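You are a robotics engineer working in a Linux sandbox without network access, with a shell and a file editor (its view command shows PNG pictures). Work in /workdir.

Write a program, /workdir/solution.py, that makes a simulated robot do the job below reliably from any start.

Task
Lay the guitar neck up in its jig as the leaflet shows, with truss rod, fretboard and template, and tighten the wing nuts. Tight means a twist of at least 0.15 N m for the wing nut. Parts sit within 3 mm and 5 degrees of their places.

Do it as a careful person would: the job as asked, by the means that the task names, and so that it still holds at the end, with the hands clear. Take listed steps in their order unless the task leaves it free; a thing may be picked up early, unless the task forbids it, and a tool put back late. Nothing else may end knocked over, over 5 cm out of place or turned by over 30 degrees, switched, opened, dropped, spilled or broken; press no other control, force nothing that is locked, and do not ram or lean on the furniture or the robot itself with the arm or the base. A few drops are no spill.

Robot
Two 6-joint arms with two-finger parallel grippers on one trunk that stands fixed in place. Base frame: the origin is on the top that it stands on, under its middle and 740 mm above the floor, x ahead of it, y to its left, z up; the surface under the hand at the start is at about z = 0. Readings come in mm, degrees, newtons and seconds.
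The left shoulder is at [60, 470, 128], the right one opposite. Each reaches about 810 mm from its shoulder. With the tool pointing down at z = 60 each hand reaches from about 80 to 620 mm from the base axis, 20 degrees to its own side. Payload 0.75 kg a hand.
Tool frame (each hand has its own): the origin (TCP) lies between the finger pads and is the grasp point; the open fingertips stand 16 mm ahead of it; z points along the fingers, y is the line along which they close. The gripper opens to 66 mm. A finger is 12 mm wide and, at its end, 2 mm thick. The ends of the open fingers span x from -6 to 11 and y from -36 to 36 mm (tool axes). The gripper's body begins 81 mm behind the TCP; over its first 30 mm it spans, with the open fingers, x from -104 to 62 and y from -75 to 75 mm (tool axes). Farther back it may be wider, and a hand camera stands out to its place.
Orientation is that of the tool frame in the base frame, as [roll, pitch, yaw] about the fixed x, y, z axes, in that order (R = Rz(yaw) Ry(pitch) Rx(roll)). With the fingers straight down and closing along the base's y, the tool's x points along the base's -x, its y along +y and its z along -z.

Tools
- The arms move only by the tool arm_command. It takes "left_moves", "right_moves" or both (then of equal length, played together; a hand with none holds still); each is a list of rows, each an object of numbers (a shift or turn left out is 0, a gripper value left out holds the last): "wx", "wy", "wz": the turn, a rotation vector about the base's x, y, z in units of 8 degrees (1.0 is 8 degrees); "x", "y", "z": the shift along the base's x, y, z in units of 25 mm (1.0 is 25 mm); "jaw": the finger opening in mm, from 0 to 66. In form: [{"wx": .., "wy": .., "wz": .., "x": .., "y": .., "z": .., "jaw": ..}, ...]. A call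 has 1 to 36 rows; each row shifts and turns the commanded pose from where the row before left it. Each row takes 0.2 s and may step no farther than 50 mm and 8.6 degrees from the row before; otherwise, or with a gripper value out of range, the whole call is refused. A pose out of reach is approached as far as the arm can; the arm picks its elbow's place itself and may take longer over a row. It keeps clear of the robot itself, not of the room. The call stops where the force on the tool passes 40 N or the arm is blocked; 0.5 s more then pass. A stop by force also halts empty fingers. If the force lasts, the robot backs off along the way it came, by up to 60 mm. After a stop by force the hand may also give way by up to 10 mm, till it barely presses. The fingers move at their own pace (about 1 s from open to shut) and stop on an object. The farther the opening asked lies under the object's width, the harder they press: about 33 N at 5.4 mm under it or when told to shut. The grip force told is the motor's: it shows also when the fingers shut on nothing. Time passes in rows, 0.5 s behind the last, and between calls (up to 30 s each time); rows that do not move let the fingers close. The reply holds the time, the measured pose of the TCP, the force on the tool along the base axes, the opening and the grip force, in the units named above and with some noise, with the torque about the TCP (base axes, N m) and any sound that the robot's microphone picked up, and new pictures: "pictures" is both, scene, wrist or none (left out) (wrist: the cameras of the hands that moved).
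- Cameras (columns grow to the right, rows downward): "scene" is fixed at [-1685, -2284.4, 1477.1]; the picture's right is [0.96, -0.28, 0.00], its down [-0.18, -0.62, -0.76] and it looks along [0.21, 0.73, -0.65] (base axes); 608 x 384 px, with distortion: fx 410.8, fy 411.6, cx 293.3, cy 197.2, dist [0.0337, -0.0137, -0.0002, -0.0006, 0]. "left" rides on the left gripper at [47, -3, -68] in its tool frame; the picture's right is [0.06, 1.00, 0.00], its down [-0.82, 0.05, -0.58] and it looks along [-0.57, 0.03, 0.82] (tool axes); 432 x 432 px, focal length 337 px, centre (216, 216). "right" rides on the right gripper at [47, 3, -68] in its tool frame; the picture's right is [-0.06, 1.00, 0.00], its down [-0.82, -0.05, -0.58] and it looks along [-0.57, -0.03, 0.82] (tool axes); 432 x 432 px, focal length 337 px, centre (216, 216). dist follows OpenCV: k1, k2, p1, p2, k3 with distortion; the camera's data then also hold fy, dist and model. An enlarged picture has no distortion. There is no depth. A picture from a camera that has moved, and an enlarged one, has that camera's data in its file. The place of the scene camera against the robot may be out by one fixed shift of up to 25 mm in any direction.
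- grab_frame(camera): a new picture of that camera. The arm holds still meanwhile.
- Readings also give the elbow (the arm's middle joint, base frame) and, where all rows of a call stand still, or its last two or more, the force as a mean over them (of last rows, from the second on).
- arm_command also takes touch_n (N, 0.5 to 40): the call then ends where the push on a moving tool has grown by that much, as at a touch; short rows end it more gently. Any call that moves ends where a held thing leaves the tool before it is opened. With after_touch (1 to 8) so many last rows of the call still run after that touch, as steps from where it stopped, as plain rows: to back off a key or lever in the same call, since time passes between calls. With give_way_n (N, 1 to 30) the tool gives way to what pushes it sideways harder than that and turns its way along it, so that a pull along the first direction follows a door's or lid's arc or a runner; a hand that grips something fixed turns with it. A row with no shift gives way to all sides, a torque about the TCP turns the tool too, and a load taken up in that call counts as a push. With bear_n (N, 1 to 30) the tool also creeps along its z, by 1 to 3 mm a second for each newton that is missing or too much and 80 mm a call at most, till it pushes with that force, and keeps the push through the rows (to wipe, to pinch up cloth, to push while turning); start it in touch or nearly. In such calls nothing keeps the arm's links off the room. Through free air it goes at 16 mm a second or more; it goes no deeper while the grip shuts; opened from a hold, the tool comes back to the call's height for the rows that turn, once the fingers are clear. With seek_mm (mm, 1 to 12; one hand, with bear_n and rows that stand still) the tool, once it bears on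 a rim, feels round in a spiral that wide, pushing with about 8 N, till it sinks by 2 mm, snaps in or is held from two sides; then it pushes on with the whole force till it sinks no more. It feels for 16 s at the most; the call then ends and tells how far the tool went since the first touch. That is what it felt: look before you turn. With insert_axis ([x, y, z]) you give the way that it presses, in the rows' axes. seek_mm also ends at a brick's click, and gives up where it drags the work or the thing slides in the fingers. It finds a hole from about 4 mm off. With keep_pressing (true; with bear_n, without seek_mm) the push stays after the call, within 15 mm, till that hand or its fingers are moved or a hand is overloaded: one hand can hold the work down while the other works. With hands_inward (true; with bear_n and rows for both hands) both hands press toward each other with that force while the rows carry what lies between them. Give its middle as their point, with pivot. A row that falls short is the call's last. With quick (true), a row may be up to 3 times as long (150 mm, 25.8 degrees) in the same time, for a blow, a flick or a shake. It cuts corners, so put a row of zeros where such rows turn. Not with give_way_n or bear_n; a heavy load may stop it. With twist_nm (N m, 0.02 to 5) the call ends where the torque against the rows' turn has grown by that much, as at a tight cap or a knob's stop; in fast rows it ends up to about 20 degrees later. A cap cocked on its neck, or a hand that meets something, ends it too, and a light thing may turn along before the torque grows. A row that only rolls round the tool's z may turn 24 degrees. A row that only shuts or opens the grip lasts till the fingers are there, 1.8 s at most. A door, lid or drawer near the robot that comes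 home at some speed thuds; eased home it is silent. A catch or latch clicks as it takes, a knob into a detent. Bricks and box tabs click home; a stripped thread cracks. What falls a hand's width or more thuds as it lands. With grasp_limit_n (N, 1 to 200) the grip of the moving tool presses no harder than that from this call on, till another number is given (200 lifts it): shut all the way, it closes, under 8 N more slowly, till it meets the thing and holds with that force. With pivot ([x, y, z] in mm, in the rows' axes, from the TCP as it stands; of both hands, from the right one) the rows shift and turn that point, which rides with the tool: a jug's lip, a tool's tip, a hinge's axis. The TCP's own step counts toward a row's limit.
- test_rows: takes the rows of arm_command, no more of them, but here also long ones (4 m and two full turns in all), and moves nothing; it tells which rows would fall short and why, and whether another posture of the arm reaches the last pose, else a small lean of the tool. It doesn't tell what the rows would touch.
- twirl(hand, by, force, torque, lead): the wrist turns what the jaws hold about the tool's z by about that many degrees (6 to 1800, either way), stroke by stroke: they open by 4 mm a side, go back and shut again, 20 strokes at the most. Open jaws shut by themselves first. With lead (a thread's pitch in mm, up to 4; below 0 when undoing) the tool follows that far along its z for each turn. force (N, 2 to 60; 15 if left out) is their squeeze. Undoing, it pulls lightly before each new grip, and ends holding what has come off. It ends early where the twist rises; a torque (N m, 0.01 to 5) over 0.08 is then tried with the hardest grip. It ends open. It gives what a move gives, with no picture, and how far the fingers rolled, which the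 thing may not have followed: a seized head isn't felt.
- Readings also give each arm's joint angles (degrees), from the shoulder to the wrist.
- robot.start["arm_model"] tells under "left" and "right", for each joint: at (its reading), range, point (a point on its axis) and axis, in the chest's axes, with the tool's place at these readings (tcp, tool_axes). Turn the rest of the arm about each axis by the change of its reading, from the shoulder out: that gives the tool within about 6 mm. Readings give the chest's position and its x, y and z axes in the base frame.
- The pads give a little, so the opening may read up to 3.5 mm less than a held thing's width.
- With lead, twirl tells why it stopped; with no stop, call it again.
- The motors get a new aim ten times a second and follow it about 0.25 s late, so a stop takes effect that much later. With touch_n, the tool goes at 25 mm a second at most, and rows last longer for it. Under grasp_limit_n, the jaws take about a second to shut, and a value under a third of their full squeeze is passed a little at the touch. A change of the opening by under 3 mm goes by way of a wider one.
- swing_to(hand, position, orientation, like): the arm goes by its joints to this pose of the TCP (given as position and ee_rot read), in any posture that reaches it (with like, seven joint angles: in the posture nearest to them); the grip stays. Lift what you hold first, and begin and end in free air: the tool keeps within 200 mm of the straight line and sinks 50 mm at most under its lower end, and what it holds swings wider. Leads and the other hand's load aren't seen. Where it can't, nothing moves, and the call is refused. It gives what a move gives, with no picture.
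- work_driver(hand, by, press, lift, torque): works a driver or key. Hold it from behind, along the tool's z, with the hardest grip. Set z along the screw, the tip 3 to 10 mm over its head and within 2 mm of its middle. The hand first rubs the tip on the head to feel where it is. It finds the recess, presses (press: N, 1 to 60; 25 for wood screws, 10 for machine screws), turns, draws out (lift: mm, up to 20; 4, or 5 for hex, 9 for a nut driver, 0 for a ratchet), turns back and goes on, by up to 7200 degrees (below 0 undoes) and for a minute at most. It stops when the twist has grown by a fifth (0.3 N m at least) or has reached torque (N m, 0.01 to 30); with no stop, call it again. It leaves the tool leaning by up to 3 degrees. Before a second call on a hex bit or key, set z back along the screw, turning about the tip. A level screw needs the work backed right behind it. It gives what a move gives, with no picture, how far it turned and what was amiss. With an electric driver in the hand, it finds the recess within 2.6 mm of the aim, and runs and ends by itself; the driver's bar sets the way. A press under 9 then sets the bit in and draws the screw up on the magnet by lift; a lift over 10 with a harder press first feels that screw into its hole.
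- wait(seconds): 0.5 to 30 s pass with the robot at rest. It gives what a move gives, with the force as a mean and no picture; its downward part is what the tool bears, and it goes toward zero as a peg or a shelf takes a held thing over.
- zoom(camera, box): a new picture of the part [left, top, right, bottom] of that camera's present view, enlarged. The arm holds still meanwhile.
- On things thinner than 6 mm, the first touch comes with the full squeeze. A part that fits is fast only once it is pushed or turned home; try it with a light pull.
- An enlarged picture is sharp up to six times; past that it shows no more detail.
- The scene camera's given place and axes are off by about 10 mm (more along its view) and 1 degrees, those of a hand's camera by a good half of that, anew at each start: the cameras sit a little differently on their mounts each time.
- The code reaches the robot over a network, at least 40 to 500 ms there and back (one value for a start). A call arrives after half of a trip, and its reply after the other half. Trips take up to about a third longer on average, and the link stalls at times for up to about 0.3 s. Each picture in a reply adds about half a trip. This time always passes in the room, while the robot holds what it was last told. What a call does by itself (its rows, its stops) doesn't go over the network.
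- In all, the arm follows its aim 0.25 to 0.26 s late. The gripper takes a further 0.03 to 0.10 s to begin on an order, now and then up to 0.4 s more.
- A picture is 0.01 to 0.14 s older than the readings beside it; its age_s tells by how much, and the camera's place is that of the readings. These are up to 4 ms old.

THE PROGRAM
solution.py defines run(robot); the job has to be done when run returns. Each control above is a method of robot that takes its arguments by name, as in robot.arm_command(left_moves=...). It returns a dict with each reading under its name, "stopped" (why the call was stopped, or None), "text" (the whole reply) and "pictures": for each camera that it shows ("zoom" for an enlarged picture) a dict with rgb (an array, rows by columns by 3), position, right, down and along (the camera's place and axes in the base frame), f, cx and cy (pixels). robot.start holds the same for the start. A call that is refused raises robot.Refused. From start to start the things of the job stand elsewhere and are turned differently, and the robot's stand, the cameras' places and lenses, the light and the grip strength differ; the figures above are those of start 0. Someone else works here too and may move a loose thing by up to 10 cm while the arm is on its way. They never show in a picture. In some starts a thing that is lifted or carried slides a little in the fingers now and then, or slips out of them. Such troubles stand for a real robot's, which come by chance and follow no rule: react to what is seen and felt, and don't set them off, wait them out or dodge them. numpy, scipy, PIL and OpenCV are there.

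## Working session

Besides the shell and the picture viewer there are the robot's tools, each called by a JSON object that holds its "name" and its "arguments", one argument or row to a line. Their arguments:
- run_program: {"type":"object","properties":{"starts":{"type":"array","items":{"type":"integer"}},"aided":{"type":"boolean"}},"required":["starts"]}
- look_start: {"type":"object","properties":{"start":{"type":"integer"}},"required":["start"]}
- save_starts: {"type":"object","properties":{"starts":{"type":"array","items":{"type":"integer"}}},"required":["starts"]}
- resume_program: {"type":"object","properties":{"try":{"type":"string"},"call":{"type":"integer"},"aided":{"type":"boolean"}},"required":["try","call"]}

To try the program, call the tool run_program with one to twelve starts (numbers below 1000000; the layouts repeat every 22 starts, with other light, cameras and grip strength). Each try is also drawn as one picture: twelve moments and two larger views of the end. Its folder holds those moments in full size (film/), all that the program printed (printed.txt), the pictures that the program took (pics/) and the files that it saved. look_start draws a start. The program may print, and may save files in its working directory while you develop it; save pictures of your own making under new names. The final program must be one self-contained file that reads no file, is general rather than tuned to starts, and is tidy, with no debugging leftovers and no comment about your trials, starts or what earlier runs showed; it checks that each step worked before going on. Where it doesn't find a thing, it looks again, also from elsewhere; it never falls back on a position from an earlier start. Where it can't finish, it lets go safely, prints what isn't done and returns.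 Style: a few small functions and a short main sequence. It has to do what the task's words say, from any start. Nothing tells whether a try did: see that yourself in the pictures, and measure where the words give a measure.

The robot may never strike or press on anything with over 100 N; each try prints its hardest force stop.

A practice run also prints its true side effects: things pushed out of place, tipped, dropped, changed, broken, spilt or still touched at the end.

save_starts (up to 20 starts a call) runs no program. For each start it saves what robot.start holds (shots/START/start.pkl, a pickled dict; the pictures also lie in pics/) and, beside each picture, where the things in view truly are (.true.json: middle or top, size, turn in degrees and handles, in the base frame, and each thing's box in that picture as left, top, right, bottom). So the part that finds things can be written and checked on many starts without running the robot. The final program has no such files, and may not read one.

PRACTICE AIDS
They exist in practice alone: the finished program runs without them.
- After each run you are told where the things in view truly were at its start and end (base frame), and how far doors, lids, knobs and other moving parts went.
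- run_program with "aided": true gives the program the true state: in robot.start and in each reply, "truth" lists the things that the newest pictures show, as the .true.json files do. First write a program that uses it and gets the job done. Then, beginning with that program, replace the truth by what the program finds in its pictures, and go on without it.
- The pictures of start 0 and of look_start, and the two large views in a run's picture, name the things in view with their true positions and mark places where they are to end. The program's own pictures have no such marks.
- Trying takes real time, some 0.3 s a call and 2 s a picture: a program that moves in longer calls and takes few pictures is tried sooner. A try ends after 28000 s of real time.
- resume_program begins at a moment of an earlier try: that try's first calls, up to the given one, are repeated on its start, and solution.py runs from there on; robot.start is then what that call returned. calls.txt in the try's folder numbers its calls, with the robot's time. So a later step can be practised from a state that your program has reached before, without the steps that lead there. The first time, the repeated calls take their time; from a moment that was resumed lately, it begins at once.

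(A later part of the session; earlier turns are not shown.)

```bash
cd /workdir && ls && wc -l src/* dev/*.py && cat build.sh && cat src/a_geometry.py src/b_shapes.py
```

```text
__pycache__
build.sh
dev
ed.py
lk.py
mont.py
ov.py
pics
runs
shots
solution.py
src
start0
tab.py
   128 src/a_geometry.py
   231 src/b_shapes.py
   217 src/c_vision.py
   127 src/d_world.py
   173 src/e_arm.py
    73 src/f_find.py
    92 src/g_take.py
   105 src/h_place.py
    65 dev/align.py
    59 dev/ba.py
    71 dev/base.py
    24 dev/data.py
    73 dev/dbg.py
    11 dev/e1.py
    49 dev/e2.py
    14 dev/e3.py
    27 dev/e4.py
    25 dev/e5.py
    25 dev/e6.py
    25 dev/e7.py
    39 dev/fake.py
    36 dev/lib.py
    16 dev/plot.py
    31 dev/shapes0.py
     7 dev/t1.py
    11 dev/t10.py
    13 dev/t2.py
    16 dev/t3.py
    18 dev/t4.py
    24 dev/t5.py
    12 dev/t6.py
    32 dev/t7.py
    56 dev/t8.py
    12 dev/t9.py
    12 dev/u1.py
    28 dev/u2.py
    19 dev/u3.py
    69 dev/u4.py
    16 dev/u5.py
    13 dev/u6.py
    10 dev/v1.py
    25 dev/v2.py
    15 dev/v3.py
    12 dev/v4.py
    14 dev/v5.py
    98 dev/vis.py
    27 dev/x1.py
  2295 total
#!/bin/bash
# usage: build.sh [extra dev files]
cd /workdir; python3 - "$@" <<'P'
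import glob,sys
parts=[open(f).read().strip('\n') for f in sorted(glob.glob('src/[a-z]_*.py'))+sys.argv[1:]]
open('solution.py','w').write('\n\n\n'.join(parts)+'\n')
P
python3 -m py_compile solution.py && wc -l solution.py
"""Lays a guitar neck up in its jig.

The hand cameras match edge models of the parts. One Kalman filter holds the places of the parts, on the bench
or in a hand, together with the errors of the arms' readings and of the cameras' mounts. Lengths are in mm.
"""
import copy
from collections import namedtuple
from itertools import islice, product

import cv2
import numpy as np
from scipy.linalg import block_diag, eigvalsh
from scipy.spatial import ConvexHull
from scipy.spatial.transform import Rotation

inv, norm = np.linalg.inv, np.linalg.norm
SIDE = {'left': 1, 'right': -1}
OTHER = {'left': 'right', 'right': 'left'}


class Trouble(Exception):
    """A step cannot be finished."""


# ---------------------------------------------------------------- poses and kinematics

def rot(axes, degrees):
    return Rotation.from_euler(axes, degrees, degrees=True).as_matrix()


def pose(position, turn=np.eye(3)):
    T = np.eye(4)
    T[:3, :3], T[:3, 3] = turn, position
    return T


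def flat(x, y, z, yaw=0):
    return pose([x, y, z], rot('z', yaw))


def raised(T, height):
    return flat(0, 0, height) @ T


def yaw_of(T):
    return np.degrees(np.arctan2(T[1, 0], T[0, 0]))


def tilt_of(T):
    return np.degrees(np.arccos(np.clip(T[2, 2], -1, 1)))


def apply(T, points):
    return np.asarray(points, float) @ T[:3, :3].T + T[:3, 3]


def moved(T, twist):
    """T shifted by twist[:3] and turned about its own origin by the rotation vector twist[3:]."""
    return pose(T[:3, 3] + twist[:3], cv2.Rodrigues(np.array(twist[3:6], float))[0] @ T[:3, :3])


def twist_to(T, start):
    return np.r_[T[:3, 3] - start[:3, 3], Rotation.from_matrix(T[:3, :3] @ start[:3, :3].T).as_rotvec()]


def lever(A, B):
    """Turns a twist about the origin of A into the same twist about the origin of B."""
    L = np.eye(6)
    L[:3, 3:] = np.cross(np.eye(3), B[:3, 3] - A[:3, 3]).T
    return L


def spread(shift, turn):
    """Standard deviations of a twist, from mm and degrees."""
    return np.r_[np.broadcast_to(shift, 3), np.radians(np.broadcast_to(turn, 3))]


DOWN = pose([0, 0, 0], np.diag([-1., 1, -1]))
JOINTS = [0, 1, 3, 4, 5, 6]


class Chain:
    """Kinematics of one arm, in degrees."""

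    def __init__(self, start, hand):
        model, chest = start['arm_model'][hand], np.array(start['chest position'])
        self.home, self.limits, self.points, axes = (np.array(model[key], float)[JOINTS]
                                                     for key in ('at', 'range', 'point', 'axis'))
        self.points += chest
        self.axes = axes / norm(axes, axis=1, keepdims=True)
        self.tool = pose(model['tcp'] + chest, Rotation.from_matrix(np.transpose(model['tool_axes'])).as_matrix())

    def forward(self, q):
        """The tool's pose and its twist per degree of each joint."""
        T, axes, points = np.eye(4), [], []
        for axis, point, angle in zip(self.axes, self.points, np.radians(q - self.home)):
            axes.append(T[:3, :3] @ axis)
            points.append(apply(T, point))
            R = cv2.Rodrigues(axis * angle)[0]
            T = T @ pose(point - R @ point, R)
        T = T @ self.tool
        return T, np.radians(np.hstack([np.cross(axes, T[:3, 3] - points), axes]).T)

    def guess(self, T):
        q = np.r_[self.home[0], 15, 90, 0, 75, 0]
        now, then = (X[:3, 3] - 200 * X[:3, 2] - self.points[0] for X in (self.tool, T))
        q[0] += np.degrees(np.arctan2(np.cross(now, then) @ self.axes[0], now[:2] @ then[:2]))
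        F, J = self.forward(q)
        q[5] = yaw_of(inv(F) @ T) * np.sign(J[3:, 5] @ F[:3, 2])
        return q

    def inverse(self, T, seed=None):
        """Joint angles for a pose, and by how many mm they miss it."""
        q = self.guess(T) if seed is None else np.array(seed, float)
        weights = np.r_[1, 1, 1, 200, 200, 200]
        for _ in range(30):
            F, J = self.forward(q)
            miss, J = twist_to(T, F) * weights, J * weights[:, None]
            if norm(miss) < .01:
                break
            step = np.linalg.solve(J.T @ J + .01 * np.eye(6), J.T @ miss)
            q += step * min(1, 20 / abs(step).max())
            q[:5] = np.clip(q[:5], *self.limits[:5].T)
        if seed is None:
            q[5] = (q[5] + 180) % 360 - 180
        return q, norm(miss)


# ---------------------------------------------------------------- what the parts look like

# Mean and spread of log(red / green), log(blue / green) and log brightness, all against the bench.
COLOURS = dict(
    bench=([0, 0, 0], [.04, .04, .25]), wood=([.2, -.2, 0], [.035, .045, .25]),
    pine=([.255, -.31, -.05], [.035, .055, .25]), maple=([.13, -.13, .33], [.04, .05, .17]),
    red=([.62, -.05, -.15], [.17, .08, .3]), teal=([-.2, .06, .08], [.06, .04, .25]),
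    blue=([-.35, .58, -.28], [.13, .17, .3]), brown=([.22, -.05, -.45], [.06, .05, .22]),
    white=([.04, .04, .42], [.04, .04, .17]), orange=([.44, -.65, -.1], [.07, .14, .3]),
    brass=([.3, -.95, -.2], [.17, .45, .5]), steel=([0, .03, 0], [.08, .12, .8]),
    black=([.03, .03, -1.5], [.1, .12, .45]))
COLOUR = {name: k for k, name in enumerate(COLOURS)}
COLOUR_MEAN, COLOUR_SPREAD = np.float32(list(COLOURS.values())).transpose(1, 0, 2)
RIM, CREASE, HOLE, ROUND = range(4)


def rectangle(x, y, length, width):
    return [(x + i * length / 2, y + j * width / 2) for i, j in ((-1, -1), (1, -1), (1, 1), (-1, 1))]


def circle(x, y, radius, corners=16):
    return [(x + radius * np.cos(a), y + radius * np.sin(a)) for a in np.arange(corners) * 2 * np.pi / corners]


class Shape:
    """Edge points, coloured spots and convex solids of a part. Its origin lies in its underside."""

    def __init__(self):
        self.edges = np.zeros((0, 14))    # point, outward, tangent, way to the opposite edge, colour, kind
        self.spots = np.zeros((0, 5))     # point, colour, weight (below 0: must not have that colour)
        self.solids = []

    def line(self, a, b, outward, colour, kind=RIM, depth=(0, 0, 0)):
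        a, b = np.array(a, float), np.array(b, float)
        count = max(1, int(norm(b - a) / 1.5 - .77))
        rest = np.r_[outward, (b - a) / norm(b - a), depth, COLOUR[colour], kind]
        rows = np.c_[np.linspace(a, b, count + 2)[1:-1], np.tile(rest, (count, 1))]
        self.edges = np.vstack([self.edges, rows])

    def outline(self, corners, z, colour, kind=RIM, depth=0, skip=(), frame=np.eye(3)):
        corners = np.c_[corners, np.full(len(corners), z)] @ frame.T
        for k, (a, b) in enumerate(zip(corners, np.roll(corners, -1, 0))):
            if k not in skip:
                outward = np.cross(b - a, frame[:, 2]) / norm(b - a) * (-1 if kind == HOLE else 1)
                self.line(a, b, outward, colour, kind, frame[:, 2] * depth)

    def solid(self, corners, low, high, frame=np.eye(3)):
        self.hull(np.array([(*corner, z) for corner in corners for z in (low, high)]) @ frame.T)

    def hull(self, points):
        self.solids.append(np.unique(ConvexHull(points).equations.round(5), axis=0))

    def slab(self, corners, low, high, colour, skip=()):
        """A flat piece that is told by its upper edges."""
        self.outline(corners, high, colour, CREASE, low - high, skip)

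    def lump(self, corners, low, high, colour, skip=(), frame=np.eye(3)):
        """A piece that is told by its silhouette."""
        self.outline(corners, high, colour, RIM, low - high, skip, frame)
        self.outline(corners, low, colour, RIM, high - low, skip, frame)
        self.solid(corners, low, high, frame)

    def cylinder(self, a, b, radius, colour):
        for side in (radius, -radius):
            self.line(a, b, (0, 0, 0), colour, ROUND, (side, 0, 0))

    def paint(self, points, colour, weight=1):
        self.spots = np.vstack([self.spots, [(*point, COLOUR[colour], weight) for point in points]])

    def paint_rims(self, colour, count, inside=3, outside=6, weight=1):
        """Spots just inside and outside the upper edges of that colour."""
        rows = self.edges[(self.edges[:, 12] == COLOUR[colour]) & (self.edges[:, 13] < HOLE) & (self.edges[:, 11] <= 0)]
        rows = rows[np.linspace(0, len(rows) - 1, count).astype(int)]
        self.paint(rows[:, :3] - inside * rows[:, 3:6], colour, weight)
        self.paint(rows[:, :3] + outside * rows[:, 3:6], colour, -.7 * weight)


JIG_TOP, NECK_THICK, HEAD_THICK, BOARD_THICK, BAR_THICK, BLOCK_THICK, REST_TOP = 17.8, 21.8, 15.8, 6, 16, 18, 12
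STUD_TOP, PIN_LENGTH = 74.5, 26
STUDS = [(-205, 46), (-205, -46), (-5, 46), (-5, -46)]
PIN_HOLES = [(-302.5, 16), (82.5, -14)]
PEGS = [(165.5, 0), (243.5, 10)]
NECK_X, BOARD_X, TEMPLATE_X = 2.4, -93, 229.5
INLAYS = [(199, 222, 19, -14.9), (131.35, 151.7, 19.6, -15.6), (71.1, 89.6, 20.4, -17.2), (17.6, 34, 20.9, -17.7),
          (-30.2, -15.5, 21.4, -18.2), (-92.2, -79.9, 21.9, -18.6), (-144.4, -134, 22.4, -19.5),
          (-174.3, -165.25, 22.6, -19), (-201.1, -193, 22.9, -19.4)]
TEMPLATE = [(-86, -23), (-74, -23.7), (-40, -35.8), (24, -18.6), (78.5, -1.2), (86.2, 10.6), (72, 23), (22, 24.8),
            (-28, 30.7), (-46, 34.2), (-64, 26.2), (-86, 23.2)]
WING = [(7, 2), (12, 5), (17, 13.5), (16.5, 18), (11.5, 18), (5, 10)]
HUB = (7.1, 9.9, 3.1)


def jig_shape():
    s = Shape()
    s.slab(rectangle(0, 0, 699.8, 124.4), 0, JIG_TOP - .8, 'wood')
    s.solid(rectangle(0, 0, 699.8, 124.4), 0, JIG_TOP)
    stops = [(338.5, 0, 15.6, 40), (-335.9, 0, 19.8, 40)]
    stops += [(x, y * side, 30, width) for x, y, width in ((-290.1, 37.3, 15.5), (100, 35.4, 18.8)) for side in (1, -1)]
    for stop in stops:
        s.lump(rectangle(*stop), JIG_TOP, JIG_TOP + 8.3, 'red')
    for x, y in STUDS:
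        s.cylinder((x, y, JIG_TOP + 6), (x, y, STUD_TOP - 2), 3, 'steel')
        s.outline(circle(x, y, 2.8, 10), STUD_TOP - .6, 'steel', depth=-9)
        s.outline(circle(x, y, 7), JIG_TOP + 2, 'steel', depth=-2)
    s.paint_rims('wood', 70)
    s.paint_rims('red', 30, 5, 7, 2)
    return s


def neck_shape():
    s = Shape()
    shaft = [(-327.5, -28.9), (142.5, -24.45), (142.5, 24.45), (-327.5, 28.9)]
    head = [(142.5, -24.45), (167.4, -42), (327.5, -42), (327.5, 42), (167.4, 42), (142.5, 24.45)]
    s.slab(shaft, 0, NECK_THICK, 'maple')
    s.slab(head, 0, HEAD_THICK, 'teal', skip=[5])
    s.solid(shaft, 0, NECK_THICK)
    s.solid(head, 0, HEAD_THICK)
    slot = [(-309.2, 5.3), (-282.1, 5.3), (-282.1, 3.65), (123.5, 3.65)]
    s.outline([(x, -y) for x, y in slot] + slot[::-1], NECK_THICK, 'maple', HOLE)
    for x, y in PIN_HOLES:
        s.outline(circle(x, y, 3.33), NECK_THICK, 'maple', HOLE)
    for x, y in PEGS:
        s.cylinder((x, y, HEAD_THICK + 1), (x, y, 25), 3, 'steel')
        s.outline(circle(x, y, 3, 10), 25, 'steel', depth=-9)
    s.paint_rims('maple', 50, 5)
    s.paint_rims('teal', 30, 5)
    return s


def rod_shape():
    s = Shape()
    s.lump(rectangle(12, 0, 404, 5.6), 0, 8.6, 'blue', skip=[3])
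    s.cylinder((-213, 0, 4.5), (-191, 0, 4.5), 4.4, 'brass')
    s.outline(circle(0, 4.5, 4.4), -214, 'brass', depth=24, frame=rot('xz', [90, 90]))
    s.paint_rims('blue', 60, 2.8, 9)
    s.paint([(x, 0, 8.6) for x in (-209, -202, -195)], 'bench', -5)
    s.paint([(x, 0, 8.6) for x in (-209, -202, -195, 220, 226)], 'blue', -3)
    s.paint([(x, 0, 8.6) for x in (-220, -226, 220, 226)], 'bench', 2)
    return s


def board_shape():
    s = Shape()
    corners = [(-232.5, -27), (232.5, -22.5), (232.5, 22.5), (-232.5, 27)]
    s.slab(corners, 0, BOARD_THICK, 'brown')
    s.solid(corners, 0, BOARD_THICK)
    for x, y in PIN_HOLES:
        s.outline(circle(x - BOARD_X, y, 3.32), BOARD_THICK, 'brown', HOLE)
    for start, end, base, tip in INLAYS:
        s.outline([(start, tip), (end, base), (start, base)], BOARD_THICK, 'white')
        s.paint([(start + (end - start) / 3, y, BOARD_THICK) for y in (7, 14)], 'white', 2)
    s.paint_rims('brown', 60)
    return s


def template_shape():
    s = Shape()
    s.slab(TEMPLATE, 0, BOARD_THICK, 'white')
    s.solid(TEMPLATE, 0, BOARD_THICK)
    for x, y in ((-64, 0), (14, 10)):
        s.outline(circle(x, y, 6.4), BOARD_THICK, 'red')
        s.paint([(*p, BOARD_THICK) for p in circle(x, y, 4.7, 4)], 'red', 2)
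    s.paint_rims('white', 50)
    return s


def bar_shape():
    s = Shape()
    s.slab(rectangle(0, 0, 24, 116), 0, BAR_THICK, 'orange')
    s.solid(rectangle(0, 0, 24, 116), 0, BAR_THICK)
    for y in (46, -46):
        s.outline(circle(0, y, 3.83), BAR_THICK, 'orange', HOLE)
    s.paint_rims('orange', 40, 4, 12)
    return s


def block_shape():
    s = Shape()
    s.slab(rectangle(0, 0, 32, 90), 0, BLOCK_THICK, 'pine')
    s.solid(rectangle(0, 0, 32, 90), 0, BLOCK_THICK)
    s.paint_rims('pine', 40, 4, 12)
    return s


def pin_shape():
    s = Shape()
    s.cylinder((0, 0, 1.5), (0, 0, PIN_LENGTH - 1.5), 3, 'brass')
    for z, depth in ((PIN_LENGTH - .6, -20), (.6, 20)):
        s.outline(circle(0, 0, 2.6, 10), z, 'brass', depth=depth)
    s.paint([(0, 0, z) for z in range(12, 26, 2)], 'brass')
    s.paint([(*p, z) for p in circle(0, 0, 8, 6) for z in (14, 24)], 'brass', -.4)
    return s


def nut_shape():
    s = Shape()
    radius, height, bore = HUB
    s.lump(circle(0, 0, radius), 0, height, 'steel')
    s.outline(circle(0, 0, bore), height, 'steel', HOLE)
    for yaw in (0, 180):
        s.lump(WING, -1.75, 1.75, 'steel', skip=[len(WING) - 1], frame=rot('xz', [90, yaw]))
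    s.paint([(0, 0, height - 1)], 'black', 5)
    s.paint([(*p, height) for p in circle(0, 0, 5.5, 6)], 'steel', .5)
    s.paint([(x * side, 0, z) for x, z in ((10, 10), (13, 13), (14.5, 17)) for side in (1, -1)], 'steel')
    s.paint([(x, y * side, 8) for x, y in ((-14, 13), (0, 17), (14, 13)) for side in (1, -1)], 'steel', -1)
    s.paint([(26 * side, 0, 14) for side in (1, -1)], 'steel', -1)
    s.paint([(*p, 0) for p in circle(0, 0, 28, 8)], 'bench', .4)
    return s


def finger_shape(opening):
    """Both fingers in the tool's frame, with the edges that the hand's camera sees."""
    s = Shape()
    for side in (1, -1):
        ridge_tip, ridge, tip_near, tip_far, far, root = (np.array([x, (y + opening / 2) * side, z]) for x, y, z in (
            (7.4, 2.2, 17), (14.75, 17.5, -19), (6.45, 0, 17), (-2.35, 0, 17), (-19, 4.6, -29), (20, 6, -45)))
        s.line(ridge_tip, ridge, (0, 0, 1), 'black')
        s.line(tip_far, tip_near, (0, -side, 0), 'black')
        s.line(far, tip_far, (0, -side, 0), 'black')
        s.hull([ridge_tip, 2 * ridge - ridge_tip, tip_near, tip_far, 1.4 * far - .4 * tip_far, root])
    return s


SHAPES = dict(jig=jig_shape(), neck=neck_shape(), rod=rod_shape(), board=board_shape(), template=template_shape(),
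              bar=bar_shape(), block=block_shape(), pin=pin_shape(), nut=nut_shape())


def kind_of(part):
    return part.split()[0]
```

```bash
cd /workdir && cat src/c_vision.py src/d_world.py
```

```text
# ---------------------------------------------------------------- matching shapes to pictures

def log_colours(rgb):
    logs = np.log(np.float32(rgb) + 4)
    return np.dstack([logs[..., 0] - logs[..., 1], logs[..., 2] - logs[..., 1], logs.mean(-1)])


def bench_colour(images):
    """The commonest near-grey colour."""
    pixels = np.vstack([log_colours(cv2.blur(rgb, (3, 3))).reshape(-1, 3) for rgb in images])
    pixels = pixels[(pixels[:, 2] > 4.3) & (pixels[:, 2] < 5.45)]
    counts = cv2.GaussianBlur(np.histogram2d(*pixels[:, :2].T, bins=60, range=[[-.3, .3]] * 2)[0], (0, 0), 2)[:38]
    peak = np.array(np.unravel_index(counts.argmax(), counts.shape)) / 100 - .295
    return np.float32(np.median(pixels[abs(pixels[:, :2] - peak).max(1) < .05], 0))


def misfit(seen, colours):
    """Squared distance of pixels from these colours; where the picture is burnt out the hue counts less."""
    slack = COLOUR_SPREAD[colours] + seen[..., 3:] * np.float32([.1, .03, .05])
    return (((seen[..., :3] - COLOUR_MEAN[colours]) / slack) ** 2).sum(-1)


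class Picture:
    """A hand camera's picture, with the state of the arm that took it."""

    def __init__(self, data, hand, joints, opening, bench):
        self.hand, self.joints, self.fingers = hand, joints, finger_shape(opening)
        self.f, self.centre, self.size = data['f'], np.array([data['cx'], data['cy']]), len(data['rgb'])
        rgb = cv2.GaussianBlur(np.float32(data['rgb']), (0, 0), .6)
        self.colours = np.dstack([log_colours(rgb) - bench, np.clip(rgb.max(-1) / 10 - 24.2, 0, 1)])
        grey = (abs(self.colours[..., :2]).max(-1) < .04) & (abs(self.colours[..., 2]) < .5)
        if grey.mean() > .05:
            self.colours[..., 2] -= .7 * np.median(self.colours[grey, 2])
        self.maps = {}

    def project(self, points):
        return points[..., :2] / np.maximum(points[..., 2:], 1) * self.f + self.centre

    def slopes(self, points, origin):
        """Pixels by which points move, per twist about origin."""
        shift = np.dstack([np.tile(np.eye(2), (len(points), 1, 1)), -points[:, :2] / points[:, 2:]])
        shift *= self.f / points[:, 2:, None]
        return np.dstack([shift, np.cross((points - origin)[:, None], shift)])

    def classes(self):
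        """Per pixel, how much it looks like each material. Steel is told by grey detail, black by a dark dot."""
        likely = np.exp(-misfit(self.colours[..., None, :], slice(None)) / 2) / COLOUR_SPREAD.prod(1)
        likely[..., COLOUR['steel']] /= 10
        shares = likely / (likely.sum(-1, keepdims=True) + .05)
        light = np.ascontiguousarray(self.colours[..., 2])
        detail = light - (cv2.medianBlur(np.uint8(np.clip(light * 50 + 150, 0, 255)), 41) / 50 - 3)
        grey = np.exp(-(norm(cv2.blur(self.colours[..., :2], (5, 5)), axis=-1) / .14) ** 4)
        shares[..., COLOUR['steel']] = grey * np.clip(cv2.blur(abs(detail), (3, 3)) / .15 - .3, 0, 1)
        filled = cv2.morphologyEx(light, cv2.MORPH_CLOSE, cv2.getStructuringElement(cv2.MORPH_ELLIPSE, (17, 17)))
        shares[..., COLOUR['black']] = np.clip((filled - light) / .5 - .4, 0, 1)
        robot = cv2.morphologyEx(np.uint8(light < -.8), cv2.MORPH_OPEN, np.ones((19, 19), np.uint8))
        return np.float32((shares - .3) * (cv2.dilate(robot, np.ones((9, 9), np.uint8)) == 0)[..., None])

    def likeness(self, pixels, colours, blur=0):
        """How much the pixels look like these colours: from -0.3 to 0.7, and 0 where they cannot be seen."""
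        if not self.maps:
            self.maps[0] = np.pad(self.classes(), ((1, 1), (1, 1), (0, 0)))
        if blur not in self.maps:
            self.maps = {0: self.maps[0], blur: cv2.blur(self.maps[0], (blur, blur), borderType=cv2.BORDER_REPLICATE)}
        cells = np.clip(pixels + 1, 0, self.size + 1).astype(int)
        return self.maps[blur][cells[..., 1], cells[..., 0], colours]


def hidden(points, solids):
    """Which points, in the camera's frame, lie behind a solid."""
    ends = points * (1 - 4 / norm(points, axis=1, keepdims=True))
    behind = np.zeros(len(points), bool)
    for planes in solids:
        rate = ends @ planes[:, :3].T + 1e-9
        cut = -planes[:, 3] / rate
        behind |= np.where(rate < 0, cut, 0).max(1) < np.where(rate > 0, cut, 1).min(1).clip(None, 1)
    return behind


def visible_edges(picture, shape, T, solids):
    """The shape's edge points that show when it lies at T in the camera's frame, some 4 px apart."""
    rows = shape.edges
    point, (outward, tangent, depth) = apply(T, rows[:, :3]), (rows[:, k:k + 3] @ T[:3, :3].T for k in (3, 6, 9))
    kind, colour = rows[:, 13], rows[:, 12].astype(int)
    curved = kind == ROUND
    across = np.cross(tangent[curved], point[curved])
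    outward[curved] = across / norm(across, axis=1, keepdims=True) * rows[curved, 9:10]
    point[curved] += outward[curved]
    pixel = picture.project(point)
    normal = (picture.project(point + tangent / 10) - pixel)[:, ::-1] * [1, -1]
    normal *= np.sign(((picture.project(point + outward / 10) - pixel) * normal).sum(1))[:, None]
    normal /= norm(normal, axis=1, keepdims=True) + 1e-9
    flank = ((picture.project(point + depth) - pixel) * normal).sum(1)
    shows = (flank < .7) | curved | (kind == CREASE) & (flank > 3.5)
    k = np.flatnonzero(shows & (point[:, 2] > 20) & (abs(pixel - picture.size / 2) < picture.size / 2 - 4).all(1))
    cell = np.c_[pixel[k] // 4, (np.arctan2(*normal[k].T) * 2 / np.pi + .3) % 4 // 1] @ [1, 500, 250000]
    k = k[np.unique(cell, return_index=True)[1]]
    k = k[~hidden(point[k], solids)]
    darker = (kind == CREASE) & (flank > 1) | (kind == HOLE)
    return pixel[k], normal[k], picture.slopes(point[k], T[:3, 3]), colour[k], darker[k]


def find_edges(picture, pixel, normal, colour, darker, reach):
    """Along each normal: how well each step of colour suits the edge, and how far out it lies."""
    steps = np.arange(-reach - 3, reach + 3.01, .5)
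    grid = pixel[:, None] + normal[:, None] * steps[:, None] - .5
    along = (normal[:, ::-1] * [1, -1])[:, None]
    seen = sum(cv2.remap(picture.colours, *np.float32(grid + along * k).transpose(2, 0, 1), cv2.INTER_LINEAR,
                         borderMode=cv2.BORDER_REPLICATE) for k in (-1, 0, 1)) / 3

    def at(values, shift):
        return values[:, 6 + shift:len(steps) - 6 + shift]

    strange, seen = misfit(seen, colour[:, None]), seen[..., :3]
    rgb = np.exp(seen @ np.float32([[2, -1, -1], [-1, -1, 2], [3, 3, 3]]) / 3)
    slope = norm(at(rgb, 1) - at(rgb, -1), axis=-1)
    before, after = np.roll(slope, 1, 1), np.roll(slope, -1, 1)
    contrast = norm((at(seen, 3) - at(seen, -3)) * [2, 2, 1], axis=-1)
    leaves = np.where(darker[:, None], at(seen, 4)[..., 2] < at(seen, -4)[..., 2] - .08,
                      (at(strange, 4) > at(strange, -4) + 1.5) | (colour == COLOUR['steel'])[:, None])
    merit = ((slope >= before) & (slope > after) & leaves) * np.clip(contrast / .3 - .3, 0, 1)
    merit /= 1 + (np.minimum(at(strange, -4), at(strange, -6)) / 12) ** 3
    merit[:, [0, -1]] = 0
    fraction = (before - after) / 4 / np.minimum(before - 2 * slope + after, -1e-6)
    return merit, steps[6:-6] + np.clip(fraction, -.3, .3), at(seen, 0)[..., 2].max(1) < -.95


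def rough_fit(picture, shape, T, prior, solids, blur):
    """The twist, drawn from the prior, that best puts the shape's spots on their colours."""
    points = apply(T, shape.spots[:, :3])
    shows = (points[:, 2] > 30) & ~hidden(points, solids)
    shows &= (abs(picture.project(points) - picture.size / 2) < .6 * picture.size).all(1)
    points, colours, weights = points[shows], shape.spots[shows, 3].astype(int), shape.spots[shows, 4]
    pixel, slopes = picture.project(points), picture.slopes(points, T[:3, 3])
    mean, cov, random = np.zeros(6), prior, np.random.default_rng(0)
    for blur in [b for b in (25, 17, 11, 7) if b <= blur] + [5, 5, 5]:
        tries = random.multivariate_normal(mean, cov, 1500, check_valid='ignore')
        score = picture.likeness(pixel + np.tensordot(tries, slopes, (1, 2)), colours, blur) @ weights
        best = tries[np.argsort((tries @ inv(prior) * tries).sum(1) / 4 - score)[:50]]
        mean, cov = best.mean(0), np.cov(best.T) * 1.5
    return mean


def fit(picture, shape, T, prior, solids):
    """Fits a shape expected at T. Gives the information on its twist (matrix and vector) and the share of the edges
    that agree, taken in the direction where it is least; None if too little of the shape should show."""
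    slopes = visible_edges(picture, shape, T, solids)[2]
    if len(slopes) < 12:
        return None
    doubt = np.sqrt(np.percentile((slopes @ prior * slopes).sum(2).max(1), 80))
    twist, reach = np.zeros(7), np.clip(2.5 * doubt + 2, 4, 44)
    if doubt > 6 and len(shape.spots):
        twist[:6], reach = rough_fit(picture, shape, T, prior, solids, doubt * 1.5), 12
    stiffness = block_diag(inv(prior), 6)       # the seventh unknown is by how many px all edges seem to swell
    for reach in np.geomspace(reach, 3, 2 + int(np.log2(reach / 3))).round():
        pixel, normal, both_ways, colour, darker = visible_edges(picture, shape, moved(T, twist), solids)
        if len(pixel) < 12:
            return None
        merit, offset, covered = find_edges(picture, pixel, normal, colour, darker, reach)
        slopes, rows = np.c_[np.einsum('ni,nij->nj', normal, both_ways), ~darker], np.arange(len(pixel))
        offset += (slopes[:, :6] @ twist[:6])[:, None]
        for width in np.geomspace(reach / 1.5, reach / 4, 4):
            weight = merit / (1 + ((offset - (slopes @ twist)[:, None]) / width) ** 2) ** 2
            pick = weight.argmax(1)
            matrix, vector = (slopes.T * weight[rows, pick]) @ slopes, slopes.T @ (weight * offset)[rows, pick]
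            twist = np.linalg.solve(matrix + stiffness, vector)
    agree = (merit[rows, pick] > .15) & (abs(offset[rows, pick] - slopes @ twist) < 1.5)
    if (agree | ~covered).sum() < 12:
        return None
    floor = 2 * np.einsum('nij,nik->jk', both_ways, both_ways) / len(pixel) + 1e-3 * np.eye(6)
    share = eigvalsh(*(slopes[k, :6].T @ slopes[k, :6] + floor for k in (agree, agree | ~covered)))[0]
    swell = matrix[:6, 6] / (matrix[6, 6] + stiffness[6, 6])
    return matrix[:6, :6] - np.outer(swell, matrix[6, :6]), vector[:6] - swell * vector[6], min(share, agree.mean() * 2)


def mosaic(views, grid, layers, blur):
    """For each (height, colour), a map over the grid of x and y of how well it suits the sharpest picture."""
    maps, best = {layer: np.zeros(grid.shape[:2], np.float32) for layer in layers}, np.zeros(grid.shape[:2])
    for picture, camera in views:
        for k, (z, colour) in enumerate(layers):
            points = apply(inv(camera), np.dstack([grid, np.full(best.shape, z)]))
            pixels = picture.project(points)
            if k == 0:
                sharpness = picture.f * (camera[2, 3] - z) / norm(points, axis=-1) ** 3
                better = (sharpness > best) & (points[..., 2] > 30) & (picture.likeness(pixels, 0) != 0)
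                best[better] = sharpness[better]
            maps[z, colour][better] = picture.likeness(pixels[better], int(colour), blur)
    return maps


def search(views, shape, height, area):
    """Where in the area (low x, low y, high x, high y) a shape may lie level at that height: a list of (score, pose),
    best first. A full match scores about 1."""
    spots, weights = shape.spots, shape.spots[:, 4] / (np.where(shape.spots[:, 4] > 0, .7, -.3) @ shape.spots[:, 4])
    radius = norm(spots[:, :2], axis=1).max()
    cell = np.clip(radius / 30, 1.5, 3.5)
    margin = int(radius / cell) + 2
    xs, ys = (np.arange(area[k] - margin * cell, area[k + 2] + margin * cell, cell) for k in (0, 1))
    layers = [(round(height + z), colour) for z, colour in spots[:, 2:4]]
    maps = mosaic(views, np.dstack(np.meshgrid(xs, ys, indexing='ij')), sorted(set(layers)), 3)
    rows, columns = len(xs) - 2 * margin, len(ys) - 2 * margin
    best, best_yaw = np.full((rows, columns), -1.), np.zeros((rows, columns))
    for yaw in np.arange(0, 360, min(12, 130 * cell / radius)):
        score = np.zeros((rows, columns), np.float32)
        cells = np.int32(np.round(spots[:, :2] @ rot('z', yaw)[:2, :2].T / cell)) + margin
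        for (i, j), layer, weight in zip(cells, layers, weights):
            cv2.scaleAdd(maps[layer][i:i + rows, j:j + columns], weight, score, score)
        best_yaw[score > best] = yaw
        best = np.maximum(best, score)
    found, apart = [], int(22 / cell)
    while len(found) < 10 and best.max() > 0:
        i, j = np.unravel_index(best.argmax(), best.shape)
        found.append((best[i, j], flat(xs[i + margin], ys[j + margin], height, best_yaw[i, j])))
        best[max(i - apart, 0):i + apart, max(j - apart, 0):j + apart] = 0
    return found


# ---------------------------------------------------------------- where things are

OFFSET_SPREAD = np.array([.6, 1.5, 2.5, 1.5, 2, 3])      # degrees between the joints and their readings
PLAY_SPREAD = np.array([.06, .1, .15, .15, .2, .15])     # the part of that which changes with posture and load
GOOD = .35                                               # share of edges that makes a match


def given_mount(hand):
    return pose([47, -2.8 * SIDE[hand], -68], rot('xyz', [-35.07, 0, 90 - 3.41 * SIDE[hand]]))


class World:
    """A tree of frames (bench, hands, cameras, parts) with one covariance over all their errors."""

    def __init__(self, chains, joints):
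        self.chains, self.joints = chains, joints
        self.value, self.parent, self.slot, self.cov = {}, {}, {}, np.zeros((0, 0))
        for hand in SIDE:
            self.put((hand, 'offset'), np.zeros(6), OFFSET_SPREAD)
            self.put((hand, 'play'), np.zeros(6), PLAY_SPREAD)
            self.put((hand, 'camera'), given_mount(hand), spread(5, .6), hand)

    def put(self, name, value, deviations, parent=None):
        """Enters a thing, or forgets what was known of it."""
        if name not in self.slot:
            self.slot[name] = slice(len(self.cov), len(self.cov) + 6)
            self.cov = np.pad(self.cov, (0, 6))
        self.value[name], self.parent[name] = value, parent
        self.cov[self.slot[name]] = self.cov[:, self.slot[name]] = 0
        self.loosen(name, deviations)

    def loosen(self, name, deviations, axes=np.eye(3)):
        axes = block_diag(axes, axes)
        self.cov[self.slot[name], self.slot[name]] += axes * np.square(deviations) @ axes.T

    def snapshot(self):
        return copy.deepcopy((self.value, self.parent, self.slot, self.cov, self.joints))

    def restore(self, snapshot):
        self.value, self.parent, self.slot, self.cov, self.joints = snapshot

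    def parts(self):
        return [name for name in self.value if isinstance(name, str)]

    def offsets(self, hand):
        return self.value[hand, 'offset'] + self.value[hand, 'play']

    def follow(self, hand, joints, change=0):
        """Takes new joint readings; the farther the arm went, the less of its play is still known."""
        keep, slot = np.exp(-norm(joints - self.joints[hand]) / 40 - change - .01), self.slot[hand, 'play']
        self.joints[hand] = joints
        self.value[hand, 'play'] *= keep
        self.cov[slot] *= keep
        self.cov[:, slot] *= keep
        self.loosen((hand, 'play'), PLAY_SPREAD * np.sqrt(1 - keep ** 2))

    def frame(self, name):
        """A thing's pose in the base frame, and its twist per error of the state."""
        slopes = np.zeros((6, len(self.cov)))
        if name is None:
            return np.eye(4), slopes
        if name in SIDE:
            T, J = self.chains[name].forward(self.joints[name] + self.offsets(name))
            slopes[:, self.slot[name, 'offset']] = slopes[:, self.slot[name, 'play']] = J
            return T, slopes
        base, slopes = self.frame(self.parent[name])
        T = base @ self.value[name]
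        slopes = lever(base, T) @ slopes
        slopes[:, self.slot[name]] += block_diag(base[:3, :3], base[:3, :3])
        return T, slopes

    def relative(self, name, to):
        (T, slopes), (base, base_slopes) = self.frame(name), self.frame(to)
        return inv(base) @ T, block_diag(base[:3, :3], base[:3, :3]).T @ (slopes - lever(base, T) @ base_slopes)

    def __getitem__(self, name):
        return self.frame(name)[0]

    def attach(self, name, parent):
        """From now on the thing moves with that parent."""
        self.value[name], slopes = self.relative(name, parent)
        self.parent[name], change = parent, np.eye(len(self.cov))
        change[self.slot[name]] = slopes
        self.cov = change @ self.cov @ change.T

    def learn(self, slopes, matrix, vector):
        gain = self.cov @ slopes.T @ inv(matrix @ slopes @ self.cov @ slopes.T + np.eye(len(matrix)))
        step = gain @ vector
        self.cov -= gain @ matrix @ slopes @ self.cov
        self.cov = (self.cov + self.cov.T) / 2
        for name, value in self.value.items():
            self.value[name] = moved(value, step[self.slot[name]]) if value.ndim == 2 else value + step[self.slot[name]]

    def assume(self, name, to, T, deviations):
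        """Takes it as known that a thing lies at T against another."""
        now, slopes = self.relative(name, to)
        self.learn(slopes, np.diag(deviations ** -2.), twist_to(T, now) / deviations ** 2)

    def solids(self, picture, part):
        """All that can hide a part's edges, as planes in the camera's frame; other things count a little larger."""
        camera = self[picture.hand, 'camera']
        things = [(SHAPES[kind_of(name)], name) for name in self.parts()] + [(picture.fingers, picture.hand)]
        views = [(shape, inv(self[name]) @ camera, -.3 if name == part else .8) for shape, name in things]
        return [planes @ view - [0, 0, 0, grow] for shape, view, grow in views for planes in shape.solids]

    def match(self, picture, name, shape, solids):
        """Learns from a shape in a picture. Gives the share of its edges found, or None if too few should show."""
        T, slopes = self.relative(name, (picture.hand, 'camera'))
        noise = np.diag(spread(.12, .04) ** 2)
        result = fit(picture, shape, T, slopes @ self.cov @ slopes.T + noise, solids)
        if result is None:
            return None
        matrix, vector, share = result
        if share > GOOD:
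            damping = inv(np.eye(6) + matrix @ noise)
            self.learn(slopes, damping @ matrix, damping @ vector)
        return share

    def see(self, picture, parts=None):
        """Learns from all parts in a picture, the large and well-known ones first."""
        self.follow(picture.hand, picture.joints)
        parts = sorted(parts or self.parts(), key=lambda part: list(SHAPES).index(kind_of(part)))
        return {part: self.match(picture, part, SHAPES[kind_of(part)], self.solids(picture, part)) for part in parts}

    def camera_of(self, picture):
        tool = self.chains[picture.hand].forward(picture.joints + self.value[picture.hand, 'offset'])[0]
        return tool @ self.value[picture.hand, 'camera']
```

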